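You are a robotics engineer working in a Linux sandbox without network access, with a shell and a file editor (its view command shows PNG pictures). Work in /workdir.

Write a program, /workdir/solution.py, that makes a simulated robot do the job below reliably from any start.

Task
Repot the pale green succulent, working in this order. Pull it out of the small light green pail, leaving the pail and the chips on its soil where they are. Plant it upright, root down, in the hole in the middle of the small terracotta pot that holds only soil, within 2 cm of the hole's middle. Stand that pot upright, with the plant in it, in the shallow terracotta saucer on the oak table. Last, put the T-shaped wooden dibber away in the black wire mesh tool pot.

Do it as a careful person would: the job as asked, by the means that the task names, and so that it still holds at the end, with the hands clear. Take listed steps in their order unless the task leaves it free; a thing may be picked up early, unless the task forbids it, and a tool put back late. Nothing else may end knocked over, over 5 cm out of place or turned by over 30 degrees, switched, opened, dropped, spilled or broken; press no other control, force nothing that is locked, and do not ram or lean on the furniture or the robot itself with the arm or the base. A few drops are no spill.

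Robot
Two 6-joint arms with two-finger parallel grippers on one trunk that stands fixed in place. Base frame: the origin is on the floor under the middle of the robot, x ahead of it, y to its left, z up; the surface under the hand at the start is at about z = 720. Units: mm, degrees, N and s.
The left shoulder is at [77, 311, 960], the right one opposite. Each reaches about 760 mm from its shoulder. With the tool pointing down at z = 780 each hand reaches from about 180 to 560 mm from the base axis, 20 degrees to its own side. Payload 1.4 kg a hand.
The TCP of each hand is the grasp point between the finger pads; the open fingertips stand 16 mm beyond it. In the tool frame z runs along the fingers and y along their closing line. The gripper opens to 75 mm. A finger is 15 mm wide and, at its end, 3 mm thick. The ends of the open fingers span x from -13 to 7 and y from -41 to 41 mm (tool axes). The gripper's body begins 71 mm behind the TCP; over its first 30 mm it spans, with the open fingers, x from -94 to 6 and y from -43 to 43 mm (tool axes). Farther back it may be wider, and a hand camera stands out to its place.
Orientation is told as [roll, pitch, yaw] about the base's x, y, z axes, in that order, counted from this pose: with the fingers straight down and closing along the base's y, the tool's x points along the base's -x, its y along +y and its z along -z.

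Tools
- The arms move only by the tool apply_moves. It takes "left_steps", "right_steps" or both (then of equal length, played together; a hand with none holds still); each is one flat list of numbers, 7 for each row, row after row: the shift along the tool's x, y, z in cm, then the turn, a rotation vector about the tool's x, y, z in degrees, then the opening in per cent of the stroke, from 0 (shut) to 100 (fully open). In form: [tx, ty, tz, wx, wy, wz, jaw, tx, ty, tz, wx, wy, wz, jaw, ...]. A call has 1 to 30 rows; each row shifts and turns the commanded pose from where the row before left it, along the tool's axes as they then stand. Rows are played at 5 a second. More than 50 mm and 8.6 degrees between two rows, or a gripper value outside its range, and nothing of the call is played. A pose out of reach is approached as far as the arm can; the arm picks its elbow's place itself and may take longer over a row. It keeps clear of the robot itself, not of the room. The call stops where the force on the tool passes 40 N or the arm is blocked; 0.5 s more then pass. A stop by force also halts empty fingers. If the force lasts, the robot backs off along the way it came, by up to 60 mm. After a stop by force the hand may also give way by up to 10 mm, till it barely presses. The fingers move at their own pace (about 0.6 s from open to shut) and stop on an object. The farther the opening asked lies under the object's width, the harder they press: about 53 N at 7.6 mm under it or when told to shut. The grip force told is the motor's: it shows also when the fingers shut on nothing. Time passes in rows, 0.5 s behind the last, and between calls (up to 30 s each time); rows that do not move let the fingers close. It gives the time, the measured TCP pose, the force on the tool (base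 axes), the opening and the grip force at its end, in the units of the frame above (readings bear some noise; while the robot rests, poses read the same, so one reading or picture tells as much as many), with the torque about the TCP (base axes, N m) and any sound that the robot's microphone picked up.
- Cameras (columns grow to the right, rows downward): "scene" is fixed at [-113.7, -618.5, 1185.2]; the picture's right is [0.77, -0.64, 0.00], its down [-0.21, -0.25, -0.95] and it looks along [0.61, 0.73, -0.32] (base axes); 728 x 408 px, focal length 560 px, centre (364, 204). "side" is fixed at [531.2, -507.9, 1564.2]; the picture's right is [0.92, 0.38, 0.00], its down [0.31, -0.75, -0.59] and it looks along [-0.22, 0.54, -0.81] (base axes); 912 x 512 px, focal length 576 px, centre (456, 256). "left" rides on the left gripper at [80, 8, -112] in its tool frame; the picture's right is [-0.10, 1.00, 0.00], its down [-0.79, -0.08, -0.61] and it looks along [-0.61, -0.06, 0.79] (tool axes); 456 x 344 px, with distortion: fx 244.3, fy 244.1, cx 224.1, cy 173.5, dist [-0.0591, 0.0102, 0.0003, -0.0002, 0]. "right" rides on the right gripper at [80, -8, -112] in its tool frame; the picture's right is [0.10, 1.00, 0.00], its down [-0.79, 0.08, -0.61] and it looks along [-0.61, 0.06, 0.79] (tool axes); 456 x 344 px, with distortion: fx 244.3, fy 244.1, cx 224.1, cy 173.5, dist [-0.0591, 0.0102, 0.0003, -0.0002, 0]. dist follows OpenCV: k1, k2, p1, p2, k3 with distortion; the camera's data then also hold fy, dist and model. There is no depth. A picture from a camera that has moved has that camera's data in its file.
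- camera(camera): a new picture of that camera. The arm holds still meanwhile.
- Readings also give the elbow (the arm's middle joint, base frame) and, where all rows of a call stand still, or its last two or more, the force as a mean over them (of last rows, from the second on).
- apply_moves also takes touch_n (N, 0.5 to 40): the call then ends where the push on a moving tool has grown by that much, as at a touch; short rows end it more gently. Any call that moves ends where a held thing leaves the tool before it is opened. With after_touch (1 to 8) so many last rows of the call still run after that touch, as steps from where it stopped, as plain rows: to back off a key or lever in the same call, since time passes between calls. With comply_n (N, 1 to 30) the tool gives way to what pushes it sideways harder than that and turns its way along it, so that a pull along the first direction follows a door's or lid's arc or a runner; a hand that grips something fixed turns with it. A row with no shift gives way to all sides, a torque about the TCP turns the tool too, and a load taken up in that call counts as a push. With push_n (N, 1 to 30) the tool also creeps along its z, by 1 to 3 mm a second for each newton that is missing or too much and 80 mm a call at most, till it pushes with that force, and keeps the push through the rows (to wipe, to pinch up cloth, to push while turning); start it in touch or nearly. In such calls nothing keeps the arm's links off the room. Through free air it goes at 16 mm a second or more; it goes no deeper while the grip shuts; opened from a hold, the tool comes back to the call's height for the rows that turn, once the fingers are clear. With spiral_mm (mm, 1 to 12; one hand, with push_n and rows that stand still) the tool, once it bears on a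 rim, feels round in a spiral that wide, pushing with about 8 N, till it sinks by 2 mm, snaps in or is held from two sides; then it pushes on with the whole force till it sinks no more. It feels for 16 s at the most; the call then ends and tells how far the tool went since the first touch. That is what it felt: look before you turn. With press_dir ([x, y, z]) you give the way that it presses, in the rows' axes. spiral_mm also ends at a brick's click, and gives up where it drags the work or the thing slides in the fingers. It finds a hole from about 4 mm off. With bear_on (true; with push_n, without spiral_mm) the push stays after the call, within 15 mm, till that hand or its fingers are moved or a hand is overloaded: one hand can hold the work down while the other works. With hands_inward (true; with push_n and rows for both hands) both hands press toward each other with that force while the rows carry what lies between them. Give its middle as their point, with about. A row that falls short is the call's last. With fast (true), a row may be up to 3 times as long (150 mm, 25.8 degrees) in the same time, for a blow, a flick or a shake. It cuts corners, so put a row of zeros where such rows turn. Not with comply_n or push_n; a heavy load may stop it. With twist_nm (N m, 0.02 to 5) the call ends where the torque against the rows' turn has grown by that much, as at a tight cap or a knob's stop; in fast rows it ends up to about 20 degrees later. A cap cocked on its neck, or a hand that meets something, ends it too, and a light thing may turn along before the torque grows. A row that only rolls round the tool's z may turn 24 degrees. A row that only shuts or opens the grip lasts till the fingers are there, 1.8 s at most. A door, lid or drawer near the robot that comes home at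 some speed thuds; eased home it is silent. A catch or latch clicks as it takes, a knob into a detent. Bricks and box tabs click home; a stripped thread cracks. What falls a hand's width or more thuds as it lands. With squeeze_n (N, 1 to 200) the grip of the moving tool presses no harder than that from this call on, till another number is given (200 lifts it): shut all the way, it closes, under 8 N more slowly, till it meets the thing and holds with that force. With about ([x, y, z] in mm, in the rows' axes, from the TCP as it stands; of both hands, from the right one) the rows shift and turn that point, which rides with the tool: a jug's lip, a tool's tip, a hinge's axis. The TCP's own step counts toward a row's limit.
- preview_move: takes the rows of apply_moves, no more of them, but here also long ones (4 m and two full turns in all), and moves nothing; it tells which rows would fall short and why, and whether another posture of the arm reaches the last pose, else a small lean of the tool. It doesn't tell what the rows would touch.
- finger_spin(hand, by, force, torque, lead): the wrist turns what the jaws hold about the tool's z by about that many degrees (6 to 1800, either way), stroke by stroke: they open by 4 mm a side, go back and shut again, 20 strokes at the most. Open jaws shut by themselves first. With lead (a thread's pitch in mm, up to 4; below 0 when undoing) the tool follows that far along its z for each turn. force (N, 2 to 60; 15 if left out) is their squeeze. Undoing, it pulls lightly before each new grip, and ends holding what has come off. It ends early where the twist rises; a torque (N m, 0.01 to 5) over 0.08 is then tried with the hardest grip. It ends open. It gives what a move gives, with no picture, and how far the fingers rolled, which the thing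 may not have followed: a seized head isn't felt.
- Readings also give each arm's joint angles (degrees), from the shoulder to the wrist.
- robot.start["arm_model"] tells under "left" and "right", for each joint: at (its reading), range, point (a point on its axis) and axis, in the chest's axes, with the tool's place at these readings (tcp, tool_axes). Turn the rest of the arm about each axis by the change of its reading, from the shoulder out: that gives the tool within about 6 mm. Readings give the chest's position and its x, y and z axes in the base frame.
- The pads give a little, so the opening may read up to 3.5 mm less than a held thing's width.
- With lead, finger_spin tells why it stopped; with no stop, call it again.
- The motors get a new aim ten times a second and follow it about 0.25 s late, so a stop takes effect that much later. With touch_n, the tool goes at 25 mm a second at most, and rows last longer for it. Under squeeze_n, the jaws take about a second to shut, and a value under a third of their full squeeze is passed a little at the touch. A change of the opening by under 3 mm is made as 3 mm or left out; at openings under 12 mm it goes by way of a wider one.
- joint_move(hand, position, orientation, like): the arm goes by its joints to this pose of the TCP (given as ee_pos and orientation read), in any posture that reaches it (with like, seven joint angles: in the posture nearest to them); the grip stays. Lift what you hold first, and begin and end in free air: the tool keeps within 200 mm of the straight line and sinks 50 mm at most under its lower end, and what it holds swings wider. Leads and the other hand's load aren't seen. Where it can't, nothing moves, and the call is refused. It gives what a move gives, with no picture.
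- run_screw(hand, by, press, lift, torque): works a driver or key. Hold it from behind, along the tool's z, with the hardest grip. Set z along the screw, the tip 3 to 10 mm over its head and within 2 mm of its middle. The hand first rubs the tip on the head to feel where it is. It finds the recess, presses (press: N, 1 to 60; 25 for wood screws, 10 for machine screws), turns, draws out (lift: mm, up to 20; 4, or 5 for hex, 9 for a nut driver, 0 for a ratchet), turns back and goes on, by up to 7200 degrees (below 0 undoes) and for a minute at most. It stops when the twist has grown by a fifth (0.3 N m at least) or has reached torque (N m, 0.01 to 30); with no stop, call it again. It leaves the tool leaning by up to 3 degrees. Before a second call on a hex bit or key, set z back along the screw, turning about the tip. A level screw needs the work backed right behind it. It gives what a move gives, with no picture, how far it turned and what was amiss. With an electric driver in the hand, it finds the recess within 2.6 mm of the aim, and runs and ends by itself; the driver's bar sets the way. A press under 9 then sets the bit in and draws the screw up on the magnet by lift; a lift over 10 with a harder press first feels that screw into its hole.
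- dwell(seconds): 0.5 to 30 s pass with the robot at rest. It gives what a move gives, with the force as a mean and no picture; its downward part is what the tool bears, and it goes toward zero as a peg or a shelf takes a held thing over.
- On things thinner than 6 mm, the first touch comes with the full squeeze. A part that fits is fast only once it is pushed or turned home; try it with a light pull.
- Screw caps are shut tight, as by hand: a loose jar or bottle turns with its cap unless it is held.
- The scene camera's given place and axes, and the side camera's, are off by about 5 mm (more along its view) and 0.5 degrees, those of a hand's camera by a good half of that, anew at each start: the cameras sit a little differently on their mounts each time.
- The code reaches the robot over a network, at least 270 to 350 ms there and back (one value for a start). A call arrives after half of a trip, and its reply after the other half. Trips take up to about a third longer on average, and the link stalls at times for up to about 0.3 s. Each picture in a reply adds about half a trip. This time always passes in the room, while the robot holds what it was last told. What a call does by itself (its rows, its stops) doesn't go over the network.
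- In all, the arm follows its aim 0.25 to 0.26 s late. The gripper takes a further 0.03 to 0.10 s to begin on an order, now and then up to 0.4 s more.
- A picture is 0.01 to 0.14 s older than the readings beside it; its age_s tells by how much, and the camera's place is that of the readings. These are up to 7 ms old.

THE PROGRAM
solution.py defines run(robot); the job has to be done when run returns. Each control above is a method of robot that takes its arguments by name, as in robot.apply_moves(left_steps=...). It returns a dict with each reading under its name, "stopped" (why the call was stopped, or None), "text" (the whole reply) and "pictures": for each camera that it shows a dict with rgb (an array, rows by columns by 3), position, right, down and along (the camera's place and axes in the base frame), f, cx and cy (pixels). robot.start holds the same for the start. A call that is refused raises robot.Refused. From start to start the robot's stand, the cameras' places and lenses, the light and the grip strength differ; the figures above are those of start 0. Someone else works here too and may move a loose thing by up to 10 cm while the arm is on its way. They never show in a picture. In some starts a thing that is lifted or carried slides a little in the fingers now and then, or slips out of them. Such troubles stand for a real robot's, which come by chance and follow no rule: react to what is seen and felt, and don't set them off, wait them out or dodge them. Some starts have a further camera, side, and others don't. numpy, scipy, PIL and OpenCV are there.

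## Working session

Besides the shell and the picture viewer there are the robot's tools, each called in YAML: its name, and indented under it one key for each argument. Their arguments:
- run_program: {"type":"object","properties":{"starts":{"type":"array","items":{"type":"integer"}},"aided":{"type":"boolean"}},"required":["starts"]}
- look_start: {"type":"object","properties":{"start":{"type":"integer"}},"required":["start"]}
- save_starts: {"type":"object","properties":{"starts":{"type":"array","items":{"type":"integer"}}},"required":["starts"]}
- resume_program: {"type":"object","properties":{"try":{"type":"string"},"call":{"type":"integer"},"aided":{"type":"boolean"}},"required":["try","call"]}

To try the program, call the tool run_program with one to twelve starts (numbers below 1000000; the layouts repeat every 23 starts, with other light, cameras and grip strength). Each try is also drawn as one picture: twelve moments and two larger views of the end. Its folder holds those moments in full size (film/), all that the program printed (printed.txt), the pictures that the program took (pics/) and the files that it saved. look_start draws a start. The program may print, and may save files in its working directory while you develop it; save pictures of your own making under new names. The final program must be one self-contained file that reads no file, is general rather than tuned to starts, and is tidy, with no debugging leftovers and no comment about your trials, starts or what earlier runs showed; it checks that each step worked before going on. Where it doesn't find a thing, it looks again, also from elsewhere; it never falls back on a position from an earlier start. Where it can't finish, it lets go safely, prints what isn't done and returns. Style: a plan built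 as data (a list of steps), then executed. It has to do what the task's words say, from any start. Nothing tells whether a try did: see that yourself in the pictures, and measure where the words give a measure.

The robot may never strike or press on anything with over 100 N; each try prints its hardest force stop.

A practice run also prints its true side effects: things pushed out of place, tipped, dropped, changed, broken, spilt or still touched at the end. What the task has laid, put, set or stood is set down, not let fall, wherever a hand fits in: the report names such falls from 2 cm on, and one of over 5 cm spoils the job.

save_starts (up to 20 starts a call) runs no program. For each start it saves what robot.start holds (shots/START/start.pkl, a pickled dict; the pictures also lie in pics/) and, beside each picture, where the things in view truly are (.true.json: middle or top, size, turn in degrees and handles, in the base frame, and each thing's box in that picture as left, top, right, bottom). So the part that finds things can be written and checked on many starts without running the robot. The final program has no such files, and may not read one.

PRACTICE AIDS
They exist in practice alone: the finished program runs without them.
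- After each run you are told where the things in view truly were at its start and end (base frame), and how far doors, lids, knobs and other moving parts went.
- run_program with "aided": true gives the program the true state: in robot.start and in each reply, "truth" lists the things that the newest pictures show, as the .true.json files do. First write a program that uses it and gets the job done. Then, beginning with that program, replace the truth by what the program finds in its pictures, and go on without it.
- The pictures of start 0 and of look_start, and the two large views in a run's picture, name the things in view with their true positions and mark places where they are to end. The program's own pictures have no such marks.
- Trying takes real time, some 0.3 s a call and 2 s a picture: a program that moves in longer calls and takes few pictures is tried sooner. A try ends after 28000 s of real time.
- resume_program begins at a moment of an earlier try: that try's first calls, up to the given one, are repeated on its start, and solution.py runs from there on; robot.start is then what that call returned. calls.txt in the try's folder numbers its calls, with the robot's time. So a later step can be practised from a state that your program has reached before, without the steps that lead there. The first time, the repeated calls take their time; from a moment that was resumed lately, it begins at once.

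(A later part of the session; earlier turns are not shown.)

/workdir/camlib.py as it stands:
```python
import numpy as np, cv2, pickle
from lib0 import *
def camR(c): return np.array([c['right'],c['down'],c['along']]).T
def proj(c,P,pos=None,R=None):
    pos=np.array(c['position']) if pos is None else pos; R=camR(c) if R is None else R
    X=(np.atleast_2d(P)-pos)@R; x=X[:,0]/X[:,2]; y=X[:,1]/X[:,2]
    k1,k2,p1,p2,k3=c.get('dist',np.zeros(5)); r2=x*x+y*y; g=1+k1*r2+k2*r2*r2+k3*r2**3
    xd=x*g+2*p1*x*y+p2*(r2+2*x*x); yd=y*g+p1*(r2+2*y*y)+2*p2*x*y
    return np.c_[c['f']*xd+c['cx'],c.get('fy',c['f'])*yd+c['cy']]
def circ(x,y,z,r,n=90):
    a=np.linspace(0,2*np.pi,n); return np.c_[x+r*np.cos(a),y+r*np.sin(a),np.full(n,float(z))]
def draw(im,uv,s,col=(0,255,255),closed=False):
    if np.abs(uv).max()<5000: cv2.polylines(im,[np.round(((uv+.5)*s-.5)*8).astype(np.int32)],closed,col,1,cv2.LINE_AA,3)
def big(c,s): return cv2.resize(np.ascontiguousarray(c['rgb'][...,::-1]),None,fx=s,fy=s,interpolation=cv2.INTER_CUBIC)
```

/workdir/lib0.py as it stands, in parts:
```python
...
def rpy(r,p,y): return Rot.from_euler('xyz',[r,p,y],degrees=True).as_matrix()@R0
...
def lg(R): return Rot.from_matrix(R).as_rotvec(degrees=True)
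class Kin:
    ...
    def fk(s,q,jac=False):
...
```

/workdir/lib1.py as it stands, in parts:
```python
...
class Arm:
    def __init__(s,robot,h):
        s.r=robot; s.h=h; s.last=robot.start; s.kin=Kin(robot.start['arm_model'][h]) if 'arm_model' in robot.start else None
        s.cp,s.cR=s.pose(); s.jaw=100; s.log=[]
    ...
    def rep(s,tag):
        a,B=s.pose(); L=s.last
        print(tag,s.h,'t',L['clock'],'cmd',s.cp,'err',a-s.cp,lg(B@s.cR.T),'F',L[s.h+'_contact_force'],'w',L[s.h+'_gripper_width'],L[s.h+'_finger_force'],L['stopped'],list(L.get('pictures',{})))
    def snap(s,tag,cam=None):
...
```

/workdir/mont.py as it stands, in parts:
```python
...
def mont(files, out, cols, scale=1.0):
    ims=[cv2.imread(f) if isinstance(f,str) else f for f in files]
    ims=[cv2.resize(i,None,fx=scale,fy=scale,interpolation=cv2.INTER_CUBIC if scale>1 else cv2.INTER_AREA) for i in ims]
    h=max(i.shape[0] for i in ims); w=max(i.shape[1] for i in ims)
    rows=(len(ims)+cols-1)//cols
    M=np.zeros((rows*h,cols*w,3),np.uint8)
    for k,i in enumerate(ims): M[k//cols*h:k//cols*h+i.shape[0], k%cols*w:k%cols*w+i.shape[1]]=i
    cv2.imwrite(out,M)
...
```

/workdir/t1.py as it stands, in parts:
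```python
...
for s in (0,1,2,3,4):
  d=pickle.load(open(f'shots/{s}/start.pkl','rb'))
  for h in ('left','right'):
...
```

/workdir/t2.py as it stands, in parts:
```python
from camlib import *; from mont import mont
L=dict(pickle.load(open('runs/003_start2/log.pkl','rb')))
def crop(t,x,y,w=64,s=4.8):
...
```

```bash
cd /workdir
cat > ba.py <<'E'
from camlib import *
import glob, sys, time
from scipy.sparse import coo_matrix, diags
from scipy.sparse.linalg import spsolve
V=[]
for run in sorted(glob.glob('runs/004_start*')):
    s=int(run.split('start')[1]); L=pickle.load(open(run+'/log.pkl','rb'))
    pot0=[t for t in L[0][1]['truth'] if t['name']=='plant saucer'][0]['centre']; off=np.array([340-pot0[0],-160-pot0[1],0])
    for tag,r in L:
        h=list(r['pictures'])[0]; c=r['pictures'][h]
        V.append(dict(s=s,tag=tag,h=h,c=c,off=off,read=r['read'],truth=r['truth'],p=np.array(c['position'])+off,R=Rot.from_matrix(camR(c)).as_matrix()))
sift=cv2.SIFT_create(1500,contrastThreshold=0.015)
for v in V:
    c=v['c']; g=cv2.cvtColor(c['rgb'],cv2.COLOR_RGB2GRAY); g=cv2.resize(g,None,fx=1.5,fy=1.5,interpolation=cv2.INTER_CUBIC)
    m=np.full(c['rgb'].shape[:2],255,np.uint8); w=v['read'][v['h']+'_gripper_width']; d=w/75
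    m[245:,30:430]=0
    for sg in (-1,1):
        cv2.fillPoly(m,[np.int32([[225+sg*(63*d-14),122],[225+sg*(63*d+18),122],[225+sg*(95+100*d),260],[225+sg*(50*d-10),260]])],0)
    k,de=sift.detectAndCompute(g,cv2.resize(m,None,fx=1.5,fy=1.5,interpolation=0))
    uv=(np.array([x.pt for x in k])-.25+.5)/1.5-.5
    K=np.array([[c['f'],0,c['cx']],[0,c['fy'],c['cy']],[0,0,1]])
    v['x']=cv2.undistortPoints(uv[:,None],K,c['dist'])[:,0]; v['de']=np.sqrt(de/de.sum(1,keepdims=True)).astype(np.float32)
par={}
def f(a):
    while par.setdefault(a,a)!=a: par[a]=par[par[a]]; a=par[a]
    return a
n=0
for i,a in enumerate(V):
    for j,b in enumerate(V[:i]):
        if not(a['s']==b['s'] or (a['tag']==b['tag'])): continue
        if np.linalg.norm(a['p']-b['p'])>260: continue
        S=a['de']@b['de'].T; k=S.argmax(1); best=S.max(1); ok=S.argmax(0)[k]==np.arange(len(k)); S[np.arange(len(k)),k]=0
        ok&=(1-best)<.6*(1-S.max(1)); ia=np.nonzero(ok)[0]; ib=k[ok]
        if len(ia)<20: continue
        E,inl=cv2.findEssentialMat(a['x'][ia],b['x'][ib],np.eye(3),cv2.RANSAC,.999,.8/244)
        if inl is None or inl.sum()<18: continue
        n+=1
        for p,q in zip(ia[inl[:,0]>0],ib[inl[:,0]>0]): par[f((i,p))]=f((j,q))
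tr={}
for a in list(par): tr.setdefault(f(a),[]).append(a)
obs=[];X=[]
for t in tr.values():
    if len(t)<4 or len({a[0] for a in t})<len(t)*.9: continue
    D=np.array([V[i]['R']@np.r_[V[i]['x'][k],1] for i,k in t]); D/=np.linalg.norm(D,axis=1)[:,None]; P=np.array([V[i]['p'] for i,k in t])
    if (D@D.T).min()>np.cos(np.radians(10)): continue
    A=np.eye(3)-D[:,:,None]*D[:,None]; x=np.linalg.solve(A.sum(0),np.einsum('nij,nj->i',A,P))
    dep=((x-P)*D).sum(1)
    if dep.min()<130 or dep.max()>1800: continue
    if (np.linalg.norm(np.einsum('nij,nj->ni',A,x-P),axis=1)/dep).max()>.15: continue
    for i,k in t: obs.append((i,len(X),*V[i]['x'][k]))
    X.append(x)
obs=np.array(obs); X=np.array(X); ci=obs[:,0].astype(int); pi=obs[:,1].astype(int); print(n,'pairs',len(X),'pts',len(obs),'obs')
P=np.array([v['p'] for v in V]); R=np.array([v['R'] for v in V]); P0=P.copy(); Rz=R.copy(); N=len(V)
def sk(v): z=0*v[:,0]; return np.stack([z,-v[:,2],v[:,1],v[:,2],z,-v[:,0],-v[:,1],v[:,0],z],1).reshape(-1,3,3)
for it,sc in enumerate([20,10,5,3,2,1.5,1,1,.7,.7,.7,.7,.7,.7]):
    d=X[pi]-P[ci]; Y=np.einsum('nji,nj->ni',R[ci],d); r=(Y[:,:2]/Y[:,2:]-obs[:,2:])*244
    w=1/np.sqrt(1+(r**2).sum(1)/sc**2)/.4*(Y[:,2]>80)
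    Jp=np.zeros((len(d),2,3)); Jp[:,0,0]=Jp[:,1,1]=244/Y[:,2]; Jp[:,:,2]=-244*Y[:,:2]/Y[:,2:]**2
    JX=Jp@R[ci].transpose(0,2,1); J=np.concatenate([-JX,JX@sk(d),JX],2)*w[:,None,None]
    cols=np.concatenate([ci[:,None]*6+np.arange(6),6*N+pi[:,None]*3+np.arange(3)],1)
    M=coo_matrix((J.ravel(),(np.repeat(np.arange(2*len(d)),9),np.repeat(cols,2,0).ravel())),shape=(2*len(d),6*N+3*len(X))).tocsr()
    pw=np.r_[np.tile([1/10]*3+[1/.07]*3,N),np.full(3*len(X),1/300)]**2
    pr=np.r_[np.c_[P-P0,Rot.from_matrix(R@Rz.transpose(0,2,1)).as_rotvec()].ravel(),np.zeros(3*len(X))]
    H=(M.T@M+diags(pw)).tocsr(); g=-(M.T@(r*w[:,None]).ravel()+pw*pr)
    A=H[:6*N,:6*N].toarray(); B=H[:6*N,6*N:]; C=H[6*N:,6*N:].tobsr((3,3)); C.data=np.linalg.inv(C.data); BC=B@C
    dc=np.linalg.solve(A-(BC@B.T).toarray(),g[:6*N]-BC@g[6*N:]); dx=C@(g[6*N:]-B.T@dc); dc=dc.reshape(-1,6)
    P+=dc[:,:3]; R=Rot.from_rotvec(dc[:,3:]).as_matrix()@R; X+=dx.reshape(-1,3)
    e=np.linalg.norm(r,axis=1)
print('median px',np.median(e),(e<1).mean())
for i,v in enumerate(V): v['P']=P[i]; v['Rt']=R[i]; v['n']=int(((ci==i)&(e<1)).sum()); del v['de'],v['x']
pickle.dump((V,X),open('ba.pkl','wb'))
E
time python3 ba.py; cat > t3.py <<'E'
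from camlib import *
np.set_printoptions(precision=1,suppress=True,linewidth=200,formatter={'float':'{:6.1f}'.format})
V,X=pickle.load(open('ba.pkl','rb'))
for v in V:
  if v['s'] in (2,):
    h=v['h']; p=np.array(v['read'][h+'_ee_pos'])+v['off']; R=rpy(*v['read'][h+'_orientation'])
    D=v['Rt']@v['R'].T; pt=v['P']+D@(p-v['p'])
    print(v['s'],'%6s'%v['tag'],'%4d'%v['n'],'tcp',pt-p,'rot',lg(D),'tool',R.T@lg(D),np.array(v['read'][h+'_joint angles'])[[0,1,3,4,5,6]].round().astype(int))
E
python3 t3.py
```

```text
1345 pairs 2215 pts 27963 obs
median px 0.3467393507162199 0.8506598004505954
2  start   68 tcp [   2.2   -4.5    1.8] rot [  -2.1    2.0   -0.3] tool [   2.1    2.0    0.3] [41 11 86 83 90 41]
2     s1  187 tcp [  -2.5   -1.4    1.6] rot [  -1.1    2.8   -0.2] tool [   0.1    3.0    0.2] [21  4 95 71 90  0]
2     s2  163 tcp [  -0.2   -7.3   -0.4] rot [  -2.3    2.3   -0.3] tool [   0.3    3.2    0.3] [42 15 82 68 90  0]
2     s3  197 tcp [  -1.1   -0.3    3.8] rot [  -0.7    2.6   -0.2] tool [  -0.1    2.7    0.2] [16 29 68 83 90  0]
2     s4  155 tcp [   1.2   -4.2    2.4] rot [  -1.4    2.4   -0.3] tool [   1.7    2.1    0.3] [27 37 60 83 90 36]
2     s5  112 tcp [  -2.9   -6.3   -1.9] rot [  -1.8    2.8   -0.3] tool [  -1.8    2.8    0.1] [ 31  14  95  52  92 -36]
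2     s6  105 tcp [   2.6   -1.3    3.7] rot [  -1.0    2.5   -0.1] tool [   2.2    1.4    0.1] [19 36 68 86 91 54]
2   pot1  125 tcp [   2.5   -8.2    2.1] rot [  -2.4    2.1   -0.4] tool [   0.2    3.2    0.4] [46 38 72 70 90  0]
2   pot2   89 tcp [   2.9   -9.6    2.1] rot [  -2.4    2.1   -0.4] tool [   0.2    3.2    0.4] [46 42 79 58 90  0]
2   sau1  126 tcp [  -0.4   -3.8    3.3] rot [  -1.5    2.4   -0.2] tool [   0.1    2.8    0.2] [ 31  17 104  59  90   0]
2   sau2   80 tcp [  -0.7   -4.3    4.1] rot [  -1.5    2.4   -0.1] tool [   0.1    2.8    0.1] [ 31  20 116  44  90   0]
2   dib1  122 tcp [  -1.2   -2.3    3.6] rot [  -1.1    2.5   -0.1] tool [   0.0    2.7    0.1] [24 35 76 68 90  0]
2   dib2   57 tcp [   0.1   -3.3    1.6] rot [  -0.9    2.7   -0.1] tool [   2.8    0.2    0.1] [15 28 95 57 90 83]
2  mesh1  107 tcp [  -4.0   -1.4    0.9] rot [  -0.8    3.0   -0.1] tool [   0.1    3.1    0.1] [14 32 76 57 90  0]
2  mesh2   27 tcp [  -3.2    0.1   -6.2] rot [  -1.4    3.4   -0.2] tool [   0.5    3.6   -0.3] [ 13  16 115   5  90   0]
2     l1   61 tcp [   2.1    1.1    0.8] rot [  -1.0    0.9    0.5] tool [   0.8    1.0   -0.6] [-6  0 99 71 90  0]
2     l2  120 tcp [   1.2    4.3   -0.3] rot [   0.0    1.2    0.7] tool [   0.4    1.1   -0.8] [28 10 88 72 90  0]
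2     l3  173 tcp [   0.9    5.1   -2.2] rot [   0.8    1.1    0.6] tool [   0.1    1.3   -0.7] [47 34 54 82 90  0]
2  pail1  144 tcp [   1.1    1.5   -0.1] rot [  -0.4    1.2    0.3] tool [   0.6    1.1   -0.4] [14 26 81 62 90  0]
2  pail2  158 tcp [   0.9    1.1   -0.4] rot [  -0.4    1.3    0.2] tool [   0.6    1.2   -0.3] [13 38 79 52 90  0]
2  pail3  121 tcp [   0.8    0.8   -0.6] rot [  -0.4    1.3    0.3] tool [   0.7    1.2   -0.4] [13 42 79 49 90  0]
2  pail4   73 tcp [   0.8    2.6   -1.4] rot [  -0.3    1.4    0.6] tool [   1.3    0.6   -0.7] [ 16  38  73  60  90 -40]
2  lpot1  149 tcp [   1.3    5.6   -2.1] rot [   0.7    1.2    0.6] tool [   0.2    1.3   -0.6] [46 23 87 60 90  0]
2  lpot2   77 tcp [   1.2    5.9   -1.9] rot [   0.6    1.3    0.4] tool [   0.4    1.3   -0.4] [46 36 88 46 90  0]
2  lpot3   36 tcp [   0.8    5.8   -1.9] rot [   0.7    1.2    0.4] tool [   0.3    1.3   -0.4] [46 38 90 41 90  0]
2  lpot4  107 tcp [   2.4    6.0   -1.4] rot [   0.7    0.8    0.6] tool [  -0.4    1.0   -0.6] [46 40 68 72 90 27]
real	0m35.596s
user	0m58.511s
sys	0m1.885s
```

```bash
cd /workdir; cat > t4.py <<'E'
from camlib import *
from scipy.optimize import least_squares
np.set_printoptions(precision=1,suppress=True,linewidth=220,formatter={'float':'{:5.1f}'.format})
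V,X=pickle.load(open('ba.pkl','rb'))
V=[v for v in V if v['n']>=50]
G=sorted({(v['s'],v['h']) for v in V})
for v in V:
    d=pickle.load(open(f"shots/{v['s']}/start.pkl",'rb')); k=Kin(d['arm_model'][v['h']]); q=np.array(v['read'][v['h']+'_joint angles'])[[0,1,3,4,5,6]]
    p,R,J,P=k.fk(q,True); v['q']=q; v['J']=J; v['tp']=p+v['off']; v['tR']=R; v['JP']=P+v['off']
    v['fkerr']=np.r_[p-v['read'][v['h']+'_ee_pos'],lg(R@rpy(*v['read'][v['h']+'_orientation']).T)]
print('fk err',np.std([v['fkerr'] for v in V],0))
def sk(v): return np.array([[0,-v[2],v[1]],[v[2],0,-v[0]],[-v[1],v[0],0]])
c0=np.array([450,0,780.]); rad=np.pi/180
def fit(names):
    rows=[];b=[]
    for v in V:
        e=np.r_[v['P']-v['p'],lg(v['Rt']@v['R'].T)]
        def tw(a,pt): return np.r_[np.cross(a,v['p']-pt)*rad,a]
        I=np.eye(3); A=v['J'][3:].T; Z=np.zeros(3)
        lever=lambda j,pt: np.cross(pt-v['JP'][j],[0,0,-1])@A[j]/300
        B={'dq':[tw(A[j],v['JP'][j]) for j in range(6)],'base':[np.r_[a,Z] for a in I],'basez':[np.r_[I[2],Z]],'baser':[tw(a,v['JP'][0]) for a in I[:2]],
           'cam':[np.r_[a,Z] for a in v['tR'].T],'camr':[np.r_[Z,a] for a in v['tR'].T],
           'sag':[tw(A[j],v['JP'][j])*lever(j,v['JP'][5]) for j in (1,2,3,4)],
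           'link':[np.r_[(v['JP'][j+1]-v['JP'][j])/260,Z] for j in (1,2)]}
        M=np.array(sum([B[n] for n in names],[])).T; n=M.shape[1]
        row=np.zeros((6,7+n*len(G))); g=G.index((v['s'],v['h'])); row[:,7+g*n:7+g*n+n]=M
        row[:,:7]=np.array([np.r_[a,Z] for a in I]+[tw(a,c0) for a in I]+[np.r_[(v['p']-c0)/100,Z]]).T
        W=np.array([1,1,1,5,5,5.]); rows.append(row*W[:,None]); b.append(e*W)
    A=np.vstack(rows); b=np.concatenate(b); x=np.linalg.solve(A.T@A+.01*np.eye(A.shape[1]),A.T@b); r=(A@x-b).reshape(-1,6)/W
    print(names,'rms',np.round(r.std(0),2).tolist(),'gauge',x[:7]); return x[7:].reshape(len(G),-1)
for nm in (['dq','cam'],['dq','cam','base'],['dq','cam','camr','base'],['dq','cam','camr','sag'],['dq','cam','camr','base','sag'],['dq','cam','camr','base','sag','baser','link']): x=fit(nm)
x=fit(['dq','cam','camr','base'])
for g,y in zip(G,x): print(g[0]%10,g[1][0],y[:6],y[6:9],y[9:12],y[12:])
E
python3 t4.py
```

```text
fk err [  0.2   0.2   0.2   0.0   0.1   0.0]
['dq', 'cam'] rms [1.07, 2.17, 1.48, 0.12, 0.16, 0.15] gauge [  3.7  -2.6   2.6  -0.1  -0.7  -0.8  -0.3]
['dq', 'cam', 'base'] rms [0.37, 0.57, 0.58, 0.11, 0.15, 0.15] gauge [  3.4  -2.3   1.6  -0.2  -0.7  -0.8  -0.4]
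['dq', 'cam', 'camr', 'base'] rms [0.33, 0.56, 0.5, 0.08, 0.11, 0.15] gauge [  3.7  -2.0   2.0  -0.1  -0.8  -0.8  -0.3]
['dq', 'cam', 'camr', 'sag'] rms [1.08, 2.15, 0.97, 0.11, 0.12, 0.15] gauge [  4.3  -1.8   5.2  -0.1  -0.8  -0.8  -0.4]
['dq', 'cam', 'camr', 'base', 'sag'] rms [0.3, 0.53, 0.39, 0.07, 0.07, 0.15] gauge [  3.8  -1.6   4.2  -0.1  -0.8  -0.7  -0.4]
['dq', 'cam', 'camr', 'base', 'sag', 'baser', 'link'] rms [0.31, 0.49, 0.35, 0.05, 0.07, 0.14] gauge [  2.1  -1.7   0.6  -0.3  -0.1  -0.7  -0.5]
['dq', 'cam', 'camr', 'base'] rms [0.33, 0.56, 0.5, 0.08, 0.11, 0.15] gauge [  3.7  -2.0   2.0  -0.1  -0.8  -0.8  -0.3]
0 l [  0.1   1.2  -0.5   3.2   1.7   2.9] [  4.0  -1.0  -8.9] [ -0.1  -0.5   0.4] [ 10.5  -0.9  -0.8]
0 r [  0.4   0.7   0.4   0.1   0.3   0.2] [  2.2  -1.2  -3.2] [ -0.2   0.1  -0.1] [  2.8  -1.7   0.9]
1 l [ -0.3   0.8  -0.6   5.0   1.0   2.5] [  1.2  -0.9   2.4] [  0.0  -0.1   0.1] [ 12.5  -0.8  -1.1]
1 r [  0.6   0.2   0.7  -2.8   0.7  -1.7] [  3.3  -1.9  -5.3] [ -0.4  -0.3   0.1] [ -9.4  -0.8   3.0]
2 l [ -0.6   1.2  -0.6   1.5  -0.4   0.4] [  0.3  -0.2  -2.8] [  0.3  -0.1  -0.4] [  0.3   1.4  -0.3]
2 r [  0.3   0.7   0.4   2.6  -0.1   0.3] [ -0.1   0.5  -5.9] [ -0.3  -0.1  -0.5] [ 12.7  -0.6  -0.5]
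3 l [ -0.7   0.9  -0.2  -2.7  -0.1   0.7] [  0.9  -0.6  -7.5] [  0.1  -0.1   0.7] [-14.9  -2.5   1.6]
3 r [  0.1   0.9   0.0  -2.2  -0.4  -2.5] [ -1.8  -1.2  -3.6] [  0.0  -0.1  -1.6] [ -7.5   0.6   3.2]
4 l [ -0.8   1.1  -0.2   3.4  -0.6   1.9] [ -0.7  -0.6  -2.7] [  0.1   0.1  -0.3] [ 10.9   2.1  -0.1]
4 r [  0.5   0.4   0.2  -4.3   0.8  -0.8] [ -1.1  -0.4  -0.0] [ -0.2  -0.2   0.9] [-16.7   1.4   3.7]
5 l [ -0.9   1.1  -0.2   0.8  -1.8   1.0] [  0.8  -0.1  -6.1] [ -0.2  -0.3  -0.6] [  1.3   2.4  -2.1]
5 r [  0.3   0.6   0.4   3.0   0.1   1.8] [ -1.1   0.1  -1.3] [ -0.4  -0.2   0.6] [ 14.2  -2.5  -2.1]
8 l [ -0.5   0.9  -0.5  -0.6   0.1   0.2] [  1.0  -0.5  -2.7] [  0.2  -0.2   0.7] [ -6.5  -1.9  -1.9]
8 r [ -0.1   0.5   0.3   0.4  -1.2   0.0] [ -2.9   0.2   4.8] [ -0.0  -0.2  -1.1] [  3.3  -2.3   0.4]
0 l [ -0.7   1.1  -0.4  -1.3  -1.3   1.3] [ -0.8  -1.0  -4.4] [ -0.1  -0.2   0.3] [ -9.1   2.2  -3.1]
0 r [  0.6   0.6   0.1  -0.0   1.0  -2.8] [  1.4  -1.2  -3.7] [ -0.5  -0.1  -0.4] [ -0.8   2.0   1.3]
```

```bash
cd /workdir
cat > t5.py <<'E'
from camlib import *; from mont import mont
V,X=pickle.load(open('ba.pkl','rb'))
np.set_printoptions(precision=0,suppress=True,linewidth=220)
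pts={'s3':{'table':(420,-290,720),'saucer':(340,-160,726),'mesh':(570,-200,722),'dib':(480,-140,729)},'pot1':{'soil':(390,10,775),'rim':(366,0,784)},'pail1':{'pail':(518,200,750),'plant':(547,200,790)}}
for s in (1,2,4,5,8,10):
    o=[]
    for v in V:
        if v['s']==s and v['tag'] in pts:
            im=cv2.GaussianBlur(v['c']['rgb'].astype(np.float32),(0,0),1)
            g=np.median(im[295:325,150:300].reshape(-1,3),0); o.append('G'+str(g.astype(int)))
            for n,p in pts[v['tag']].items():
                u=proj(v['c'],np.array(p)+[3,-2,2],v['P'],v['Rt'])[0].astype(int); o.append(n+str(im[u[1],u[0]].astype(int)))
    print(s,' '.join(o))
mont([big(v['c'],1) for s in (0,3,5,10) for v in V if v['s']==s and v['tag'] in ('s2','s3','l2','pail3')],'tmp/m1.png',4,.9)
E
python3 t5.py
```

```text
1 G[94 96 94] table[124 127 124] saucer[111 112 110] mesh[55 53 52] dib[168 122  78] G[95 96 94] soil[97 80 66] rim[125  87  62] G[94 92 87] pail[166 161 111] plant[62 73 39]
2 G[83 76 74] table[140  70  42] saucer[90 83 80] mesh[54 45 43] dib[139  87  53] G[77 70 68] soil[67 48 38] rim[76 43 27] G[96 90 86] pail[201 190 133] plant[73 81 44]
4 G[100  90  84] table[96 85 80] saucer[14 11 10] mesh[52 44 42] dib[144  84  50] G[78 69 64] soil[68 48 36] rim[85 49 31] G[89 87 83] pail[190 195 140] plant[66 77 43]
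5 G[110 106  99] table[157  84  49] saucer[104 100  94] mesh[57 51 48] dib[157 105  64] G[95 90 85] soil[79 59 46] rim[98 62 41] G[93 88 83] pail[173 168 116] plant[69 76 43]
8 G[88 83 79] table[147  78  47] saucer[128 120 115] mesh[50 45 44] dib[156 104  65] G[85 78 73] soil[68 50 39] rim[103  65  44] G[103  97  93] pail[204 196 142] plant[67 77 41]
10 G[86 86 88] table[78 78 81] saucer[87 87 89] mesh[47 45 46] dib[148 105  70] G[68 67 69] soil[60 47 39] rim[67 44 34] G[88 81 80] pail[149 136  95] plant[63 68 38]
```

View /workdir/tmp/m1.png

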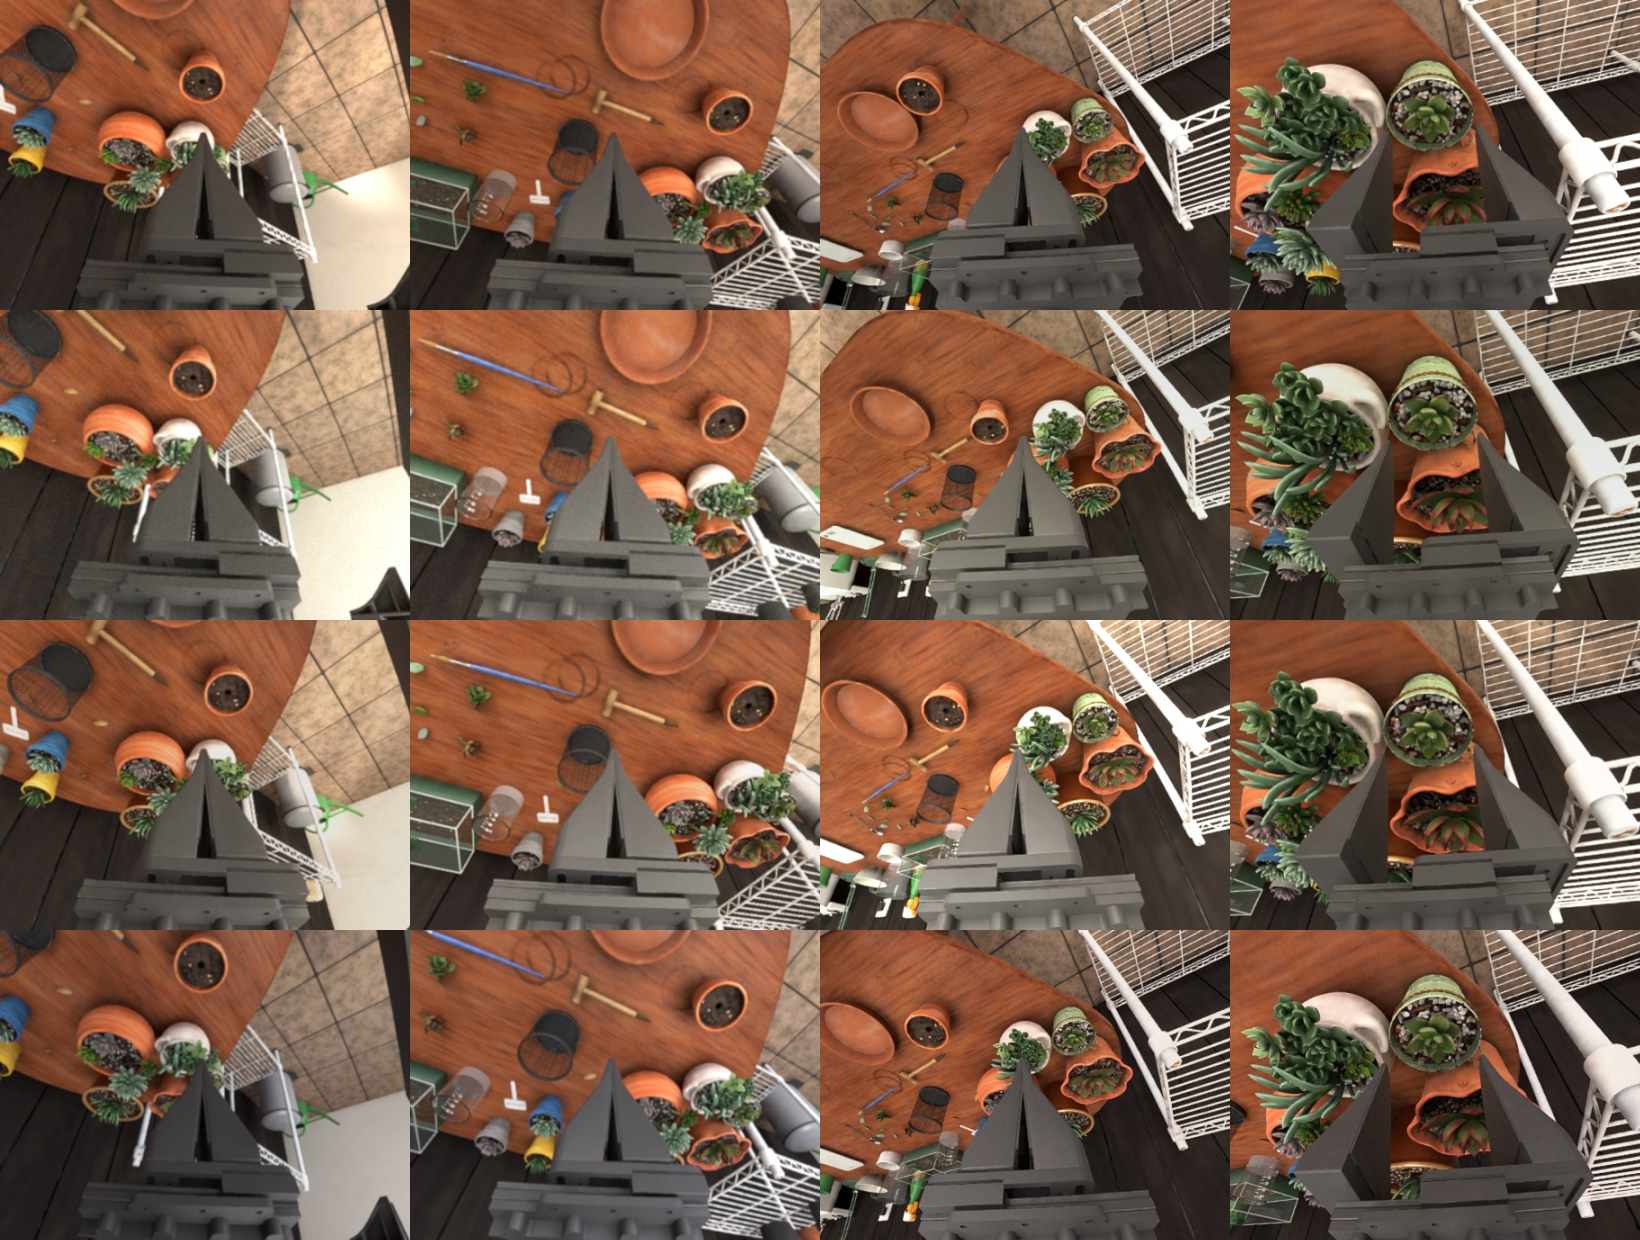

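```bash
cd /workdir; cat > t6.py <<'E'
from camlib import *; from mont import mont
from scipy.ndimage import map_coordinates, gaussian_filter1d
from scipy.optimize import least_squares
np.set_printoptions(precision=1,suppress=True,linewidth=220)
def mount(h):
    sg=1 if h=='left' else -1
    R=np.array([[-.098*sg,.9952,0],[-.7872,-.0775*sg,-.6117],[-.609,-.06*sg,.791]]).T
    return np.array([80.1,7.9*sg,-111.6]),Rot.from_matrix(R).as_matrix()
S=[]
for s in range(40):
    d=pickle.load(open(f'shots/{s}/start.pkl','rb')); S.append(('right',d['pictures']['right'],d['right_gripper_width']))
zo=np.array([14,10,5,0,-5,-10,-15,-20,-25,-30,-35,-40,-45,-50.]); yo=np.interp(zo,[-58,16],[21,2])
zi=np.array([14,10,5,0,-5,-10,-15,-20,-25,-30.]); xi=np.interp(zi,[-58,16],[-75,-6])
def pts(yo,xi,w):
    return [np.c_[np.full(len(zo),7.),sg*(w/2+yo),zo] for sg in (-1,1)]+[np.c_[xi,np.full(len(zi),sg*w/2),zi] for sg in (-1,1)]
def edges(h,c,w,t,W):
    p,R=mount(h); F=c['rgb'][...,0].astype(float)-c['rgb'][...,2]; out=[]
    for P,sg in zip(pts(yo,xi,w),(-1,1,1,-1)):
        uv=proj(c,P,p+t,R); T=np.gradient(uv,axis=0); n=np.c_[T[:,1],-T[:,0]]; n/=np.linalg.norm(n,axis=1)[:,None]; n*=np.sign(n[:,:1])*sg
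        o=np.arange(-W-2,W+2.1,.25); X=uv[:,None]+o[None,:,None]*n[:,None]
        g=gaussian_filter1d(map_coordinates(F,[X[...,1],X[...,0]],order=1),4,order=1)[:,8:-8]*4
        k=g.argmax(1); out.append((uv+o[8:-8][k][:,None]*n,n,g.max(1)))
    return [np.concatenate(a) for a in zip(*out)]
ts=np.zeros((len(S),3))
for it,W in enumerate([14,9,6,4,3,2,2,2]):
    E=[edges(*s,t,W) for s,t in zip(S,ts)]
    def res(x):
        a=x[:len(zo)]; b=x[len(zo):len(zo)+len(zi)]; T=x[len(zo)+len(zi):].reshape(-1,3); r=[]
        for (h,c,w),(e,n,g),t in zip(S,E,T):
            p,R=mount(h); r.append(((proj(c,np.vstack(pts(a,b,w)),p+t,R)-e)*n).sum(1)*(g>10))
        return np.r_[np.concatenate(r),T.mean(0)*30,T.ravel()*.03]
    o=least_squares(res,np.r_[yo,xi,ts.ravel()],loss='soft_l1',f_scale=.5,max_nfev=8); x=o.x
    yo=x[:len(zo)]; xi=x[len(zo):len(zo)+len(zi)]; ts=x[len(zo)+len(zi):].reshape(-1,3)
print(zo,yo,'\n',zi,xi); print(ts.std(0),np.abs(ts).max(0)); r=o.fun[:len(S)*48].reshape(len(S),-1); print(np.median(r,0),np.abs(r).mean()); print(ts[[0,1,2,3,4,5,8,10]])
out=[]
for k in (1,2,10):
    h,c,w=S[k]; im=big(c,2); p,R=mount(h)
    for P in pts(yo,xi,w): draw(im,proj(c,P,p+ts[k],R),2)
    out.append(im[230:600,80:830])
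mont(out[:2],'tmp/m1.png',2)
E
time python3 t6.py
```

```text
[ 14.  10.   5.   0.  -5. -10. -15. -20. -25. -30. -35. -40. -45. -50.] [ 2.2  3.4  4.3  5.2  6.1  6.9  8.3 10.3 12.4 14.4 16.5 18.6 20.7 22.6] 
 [ 14.  10.   5.   0.  -5. -10. -15. -20. -25. -30.] [ -4.3  -8.4 -12.7 -16.6 -20.3 -23.  -26.5 -28.9 -32.7 -36.5]
[2.4 1.4 3.2] [5.7 2.7 8.2]
[-0.  -0.   0.   0.   0.   0.   0.   0.   0.  -0.   0.   0.1  0.   0.  -0.   0.  -0.   0.   0.   0.   0.   0.   0.   0.   0.   0.   0.   0.   0.   0.   0.   0.   0.   0.   0.   0.   0.   0.5 -0.  -0.  -0.   0.   0.
  0.   0.   0.   0.   0. ] 0.18297114084905294
[[ 2.4 -0.4  0.7]
 [ 2.9 -1.4 -2.8]
 [-0.   2.2 -2.3]
 [-1.7  1.8 -0.2]
 [-1.4 -2.1  1.6]
 [-0.9 -0.5  2.3]
 [-2.5  2.1  6.1]
 [ 1.5  0.1 -2.7]]
real	0m34.836s
user	0m39.169s
sys	0m0.142s
```

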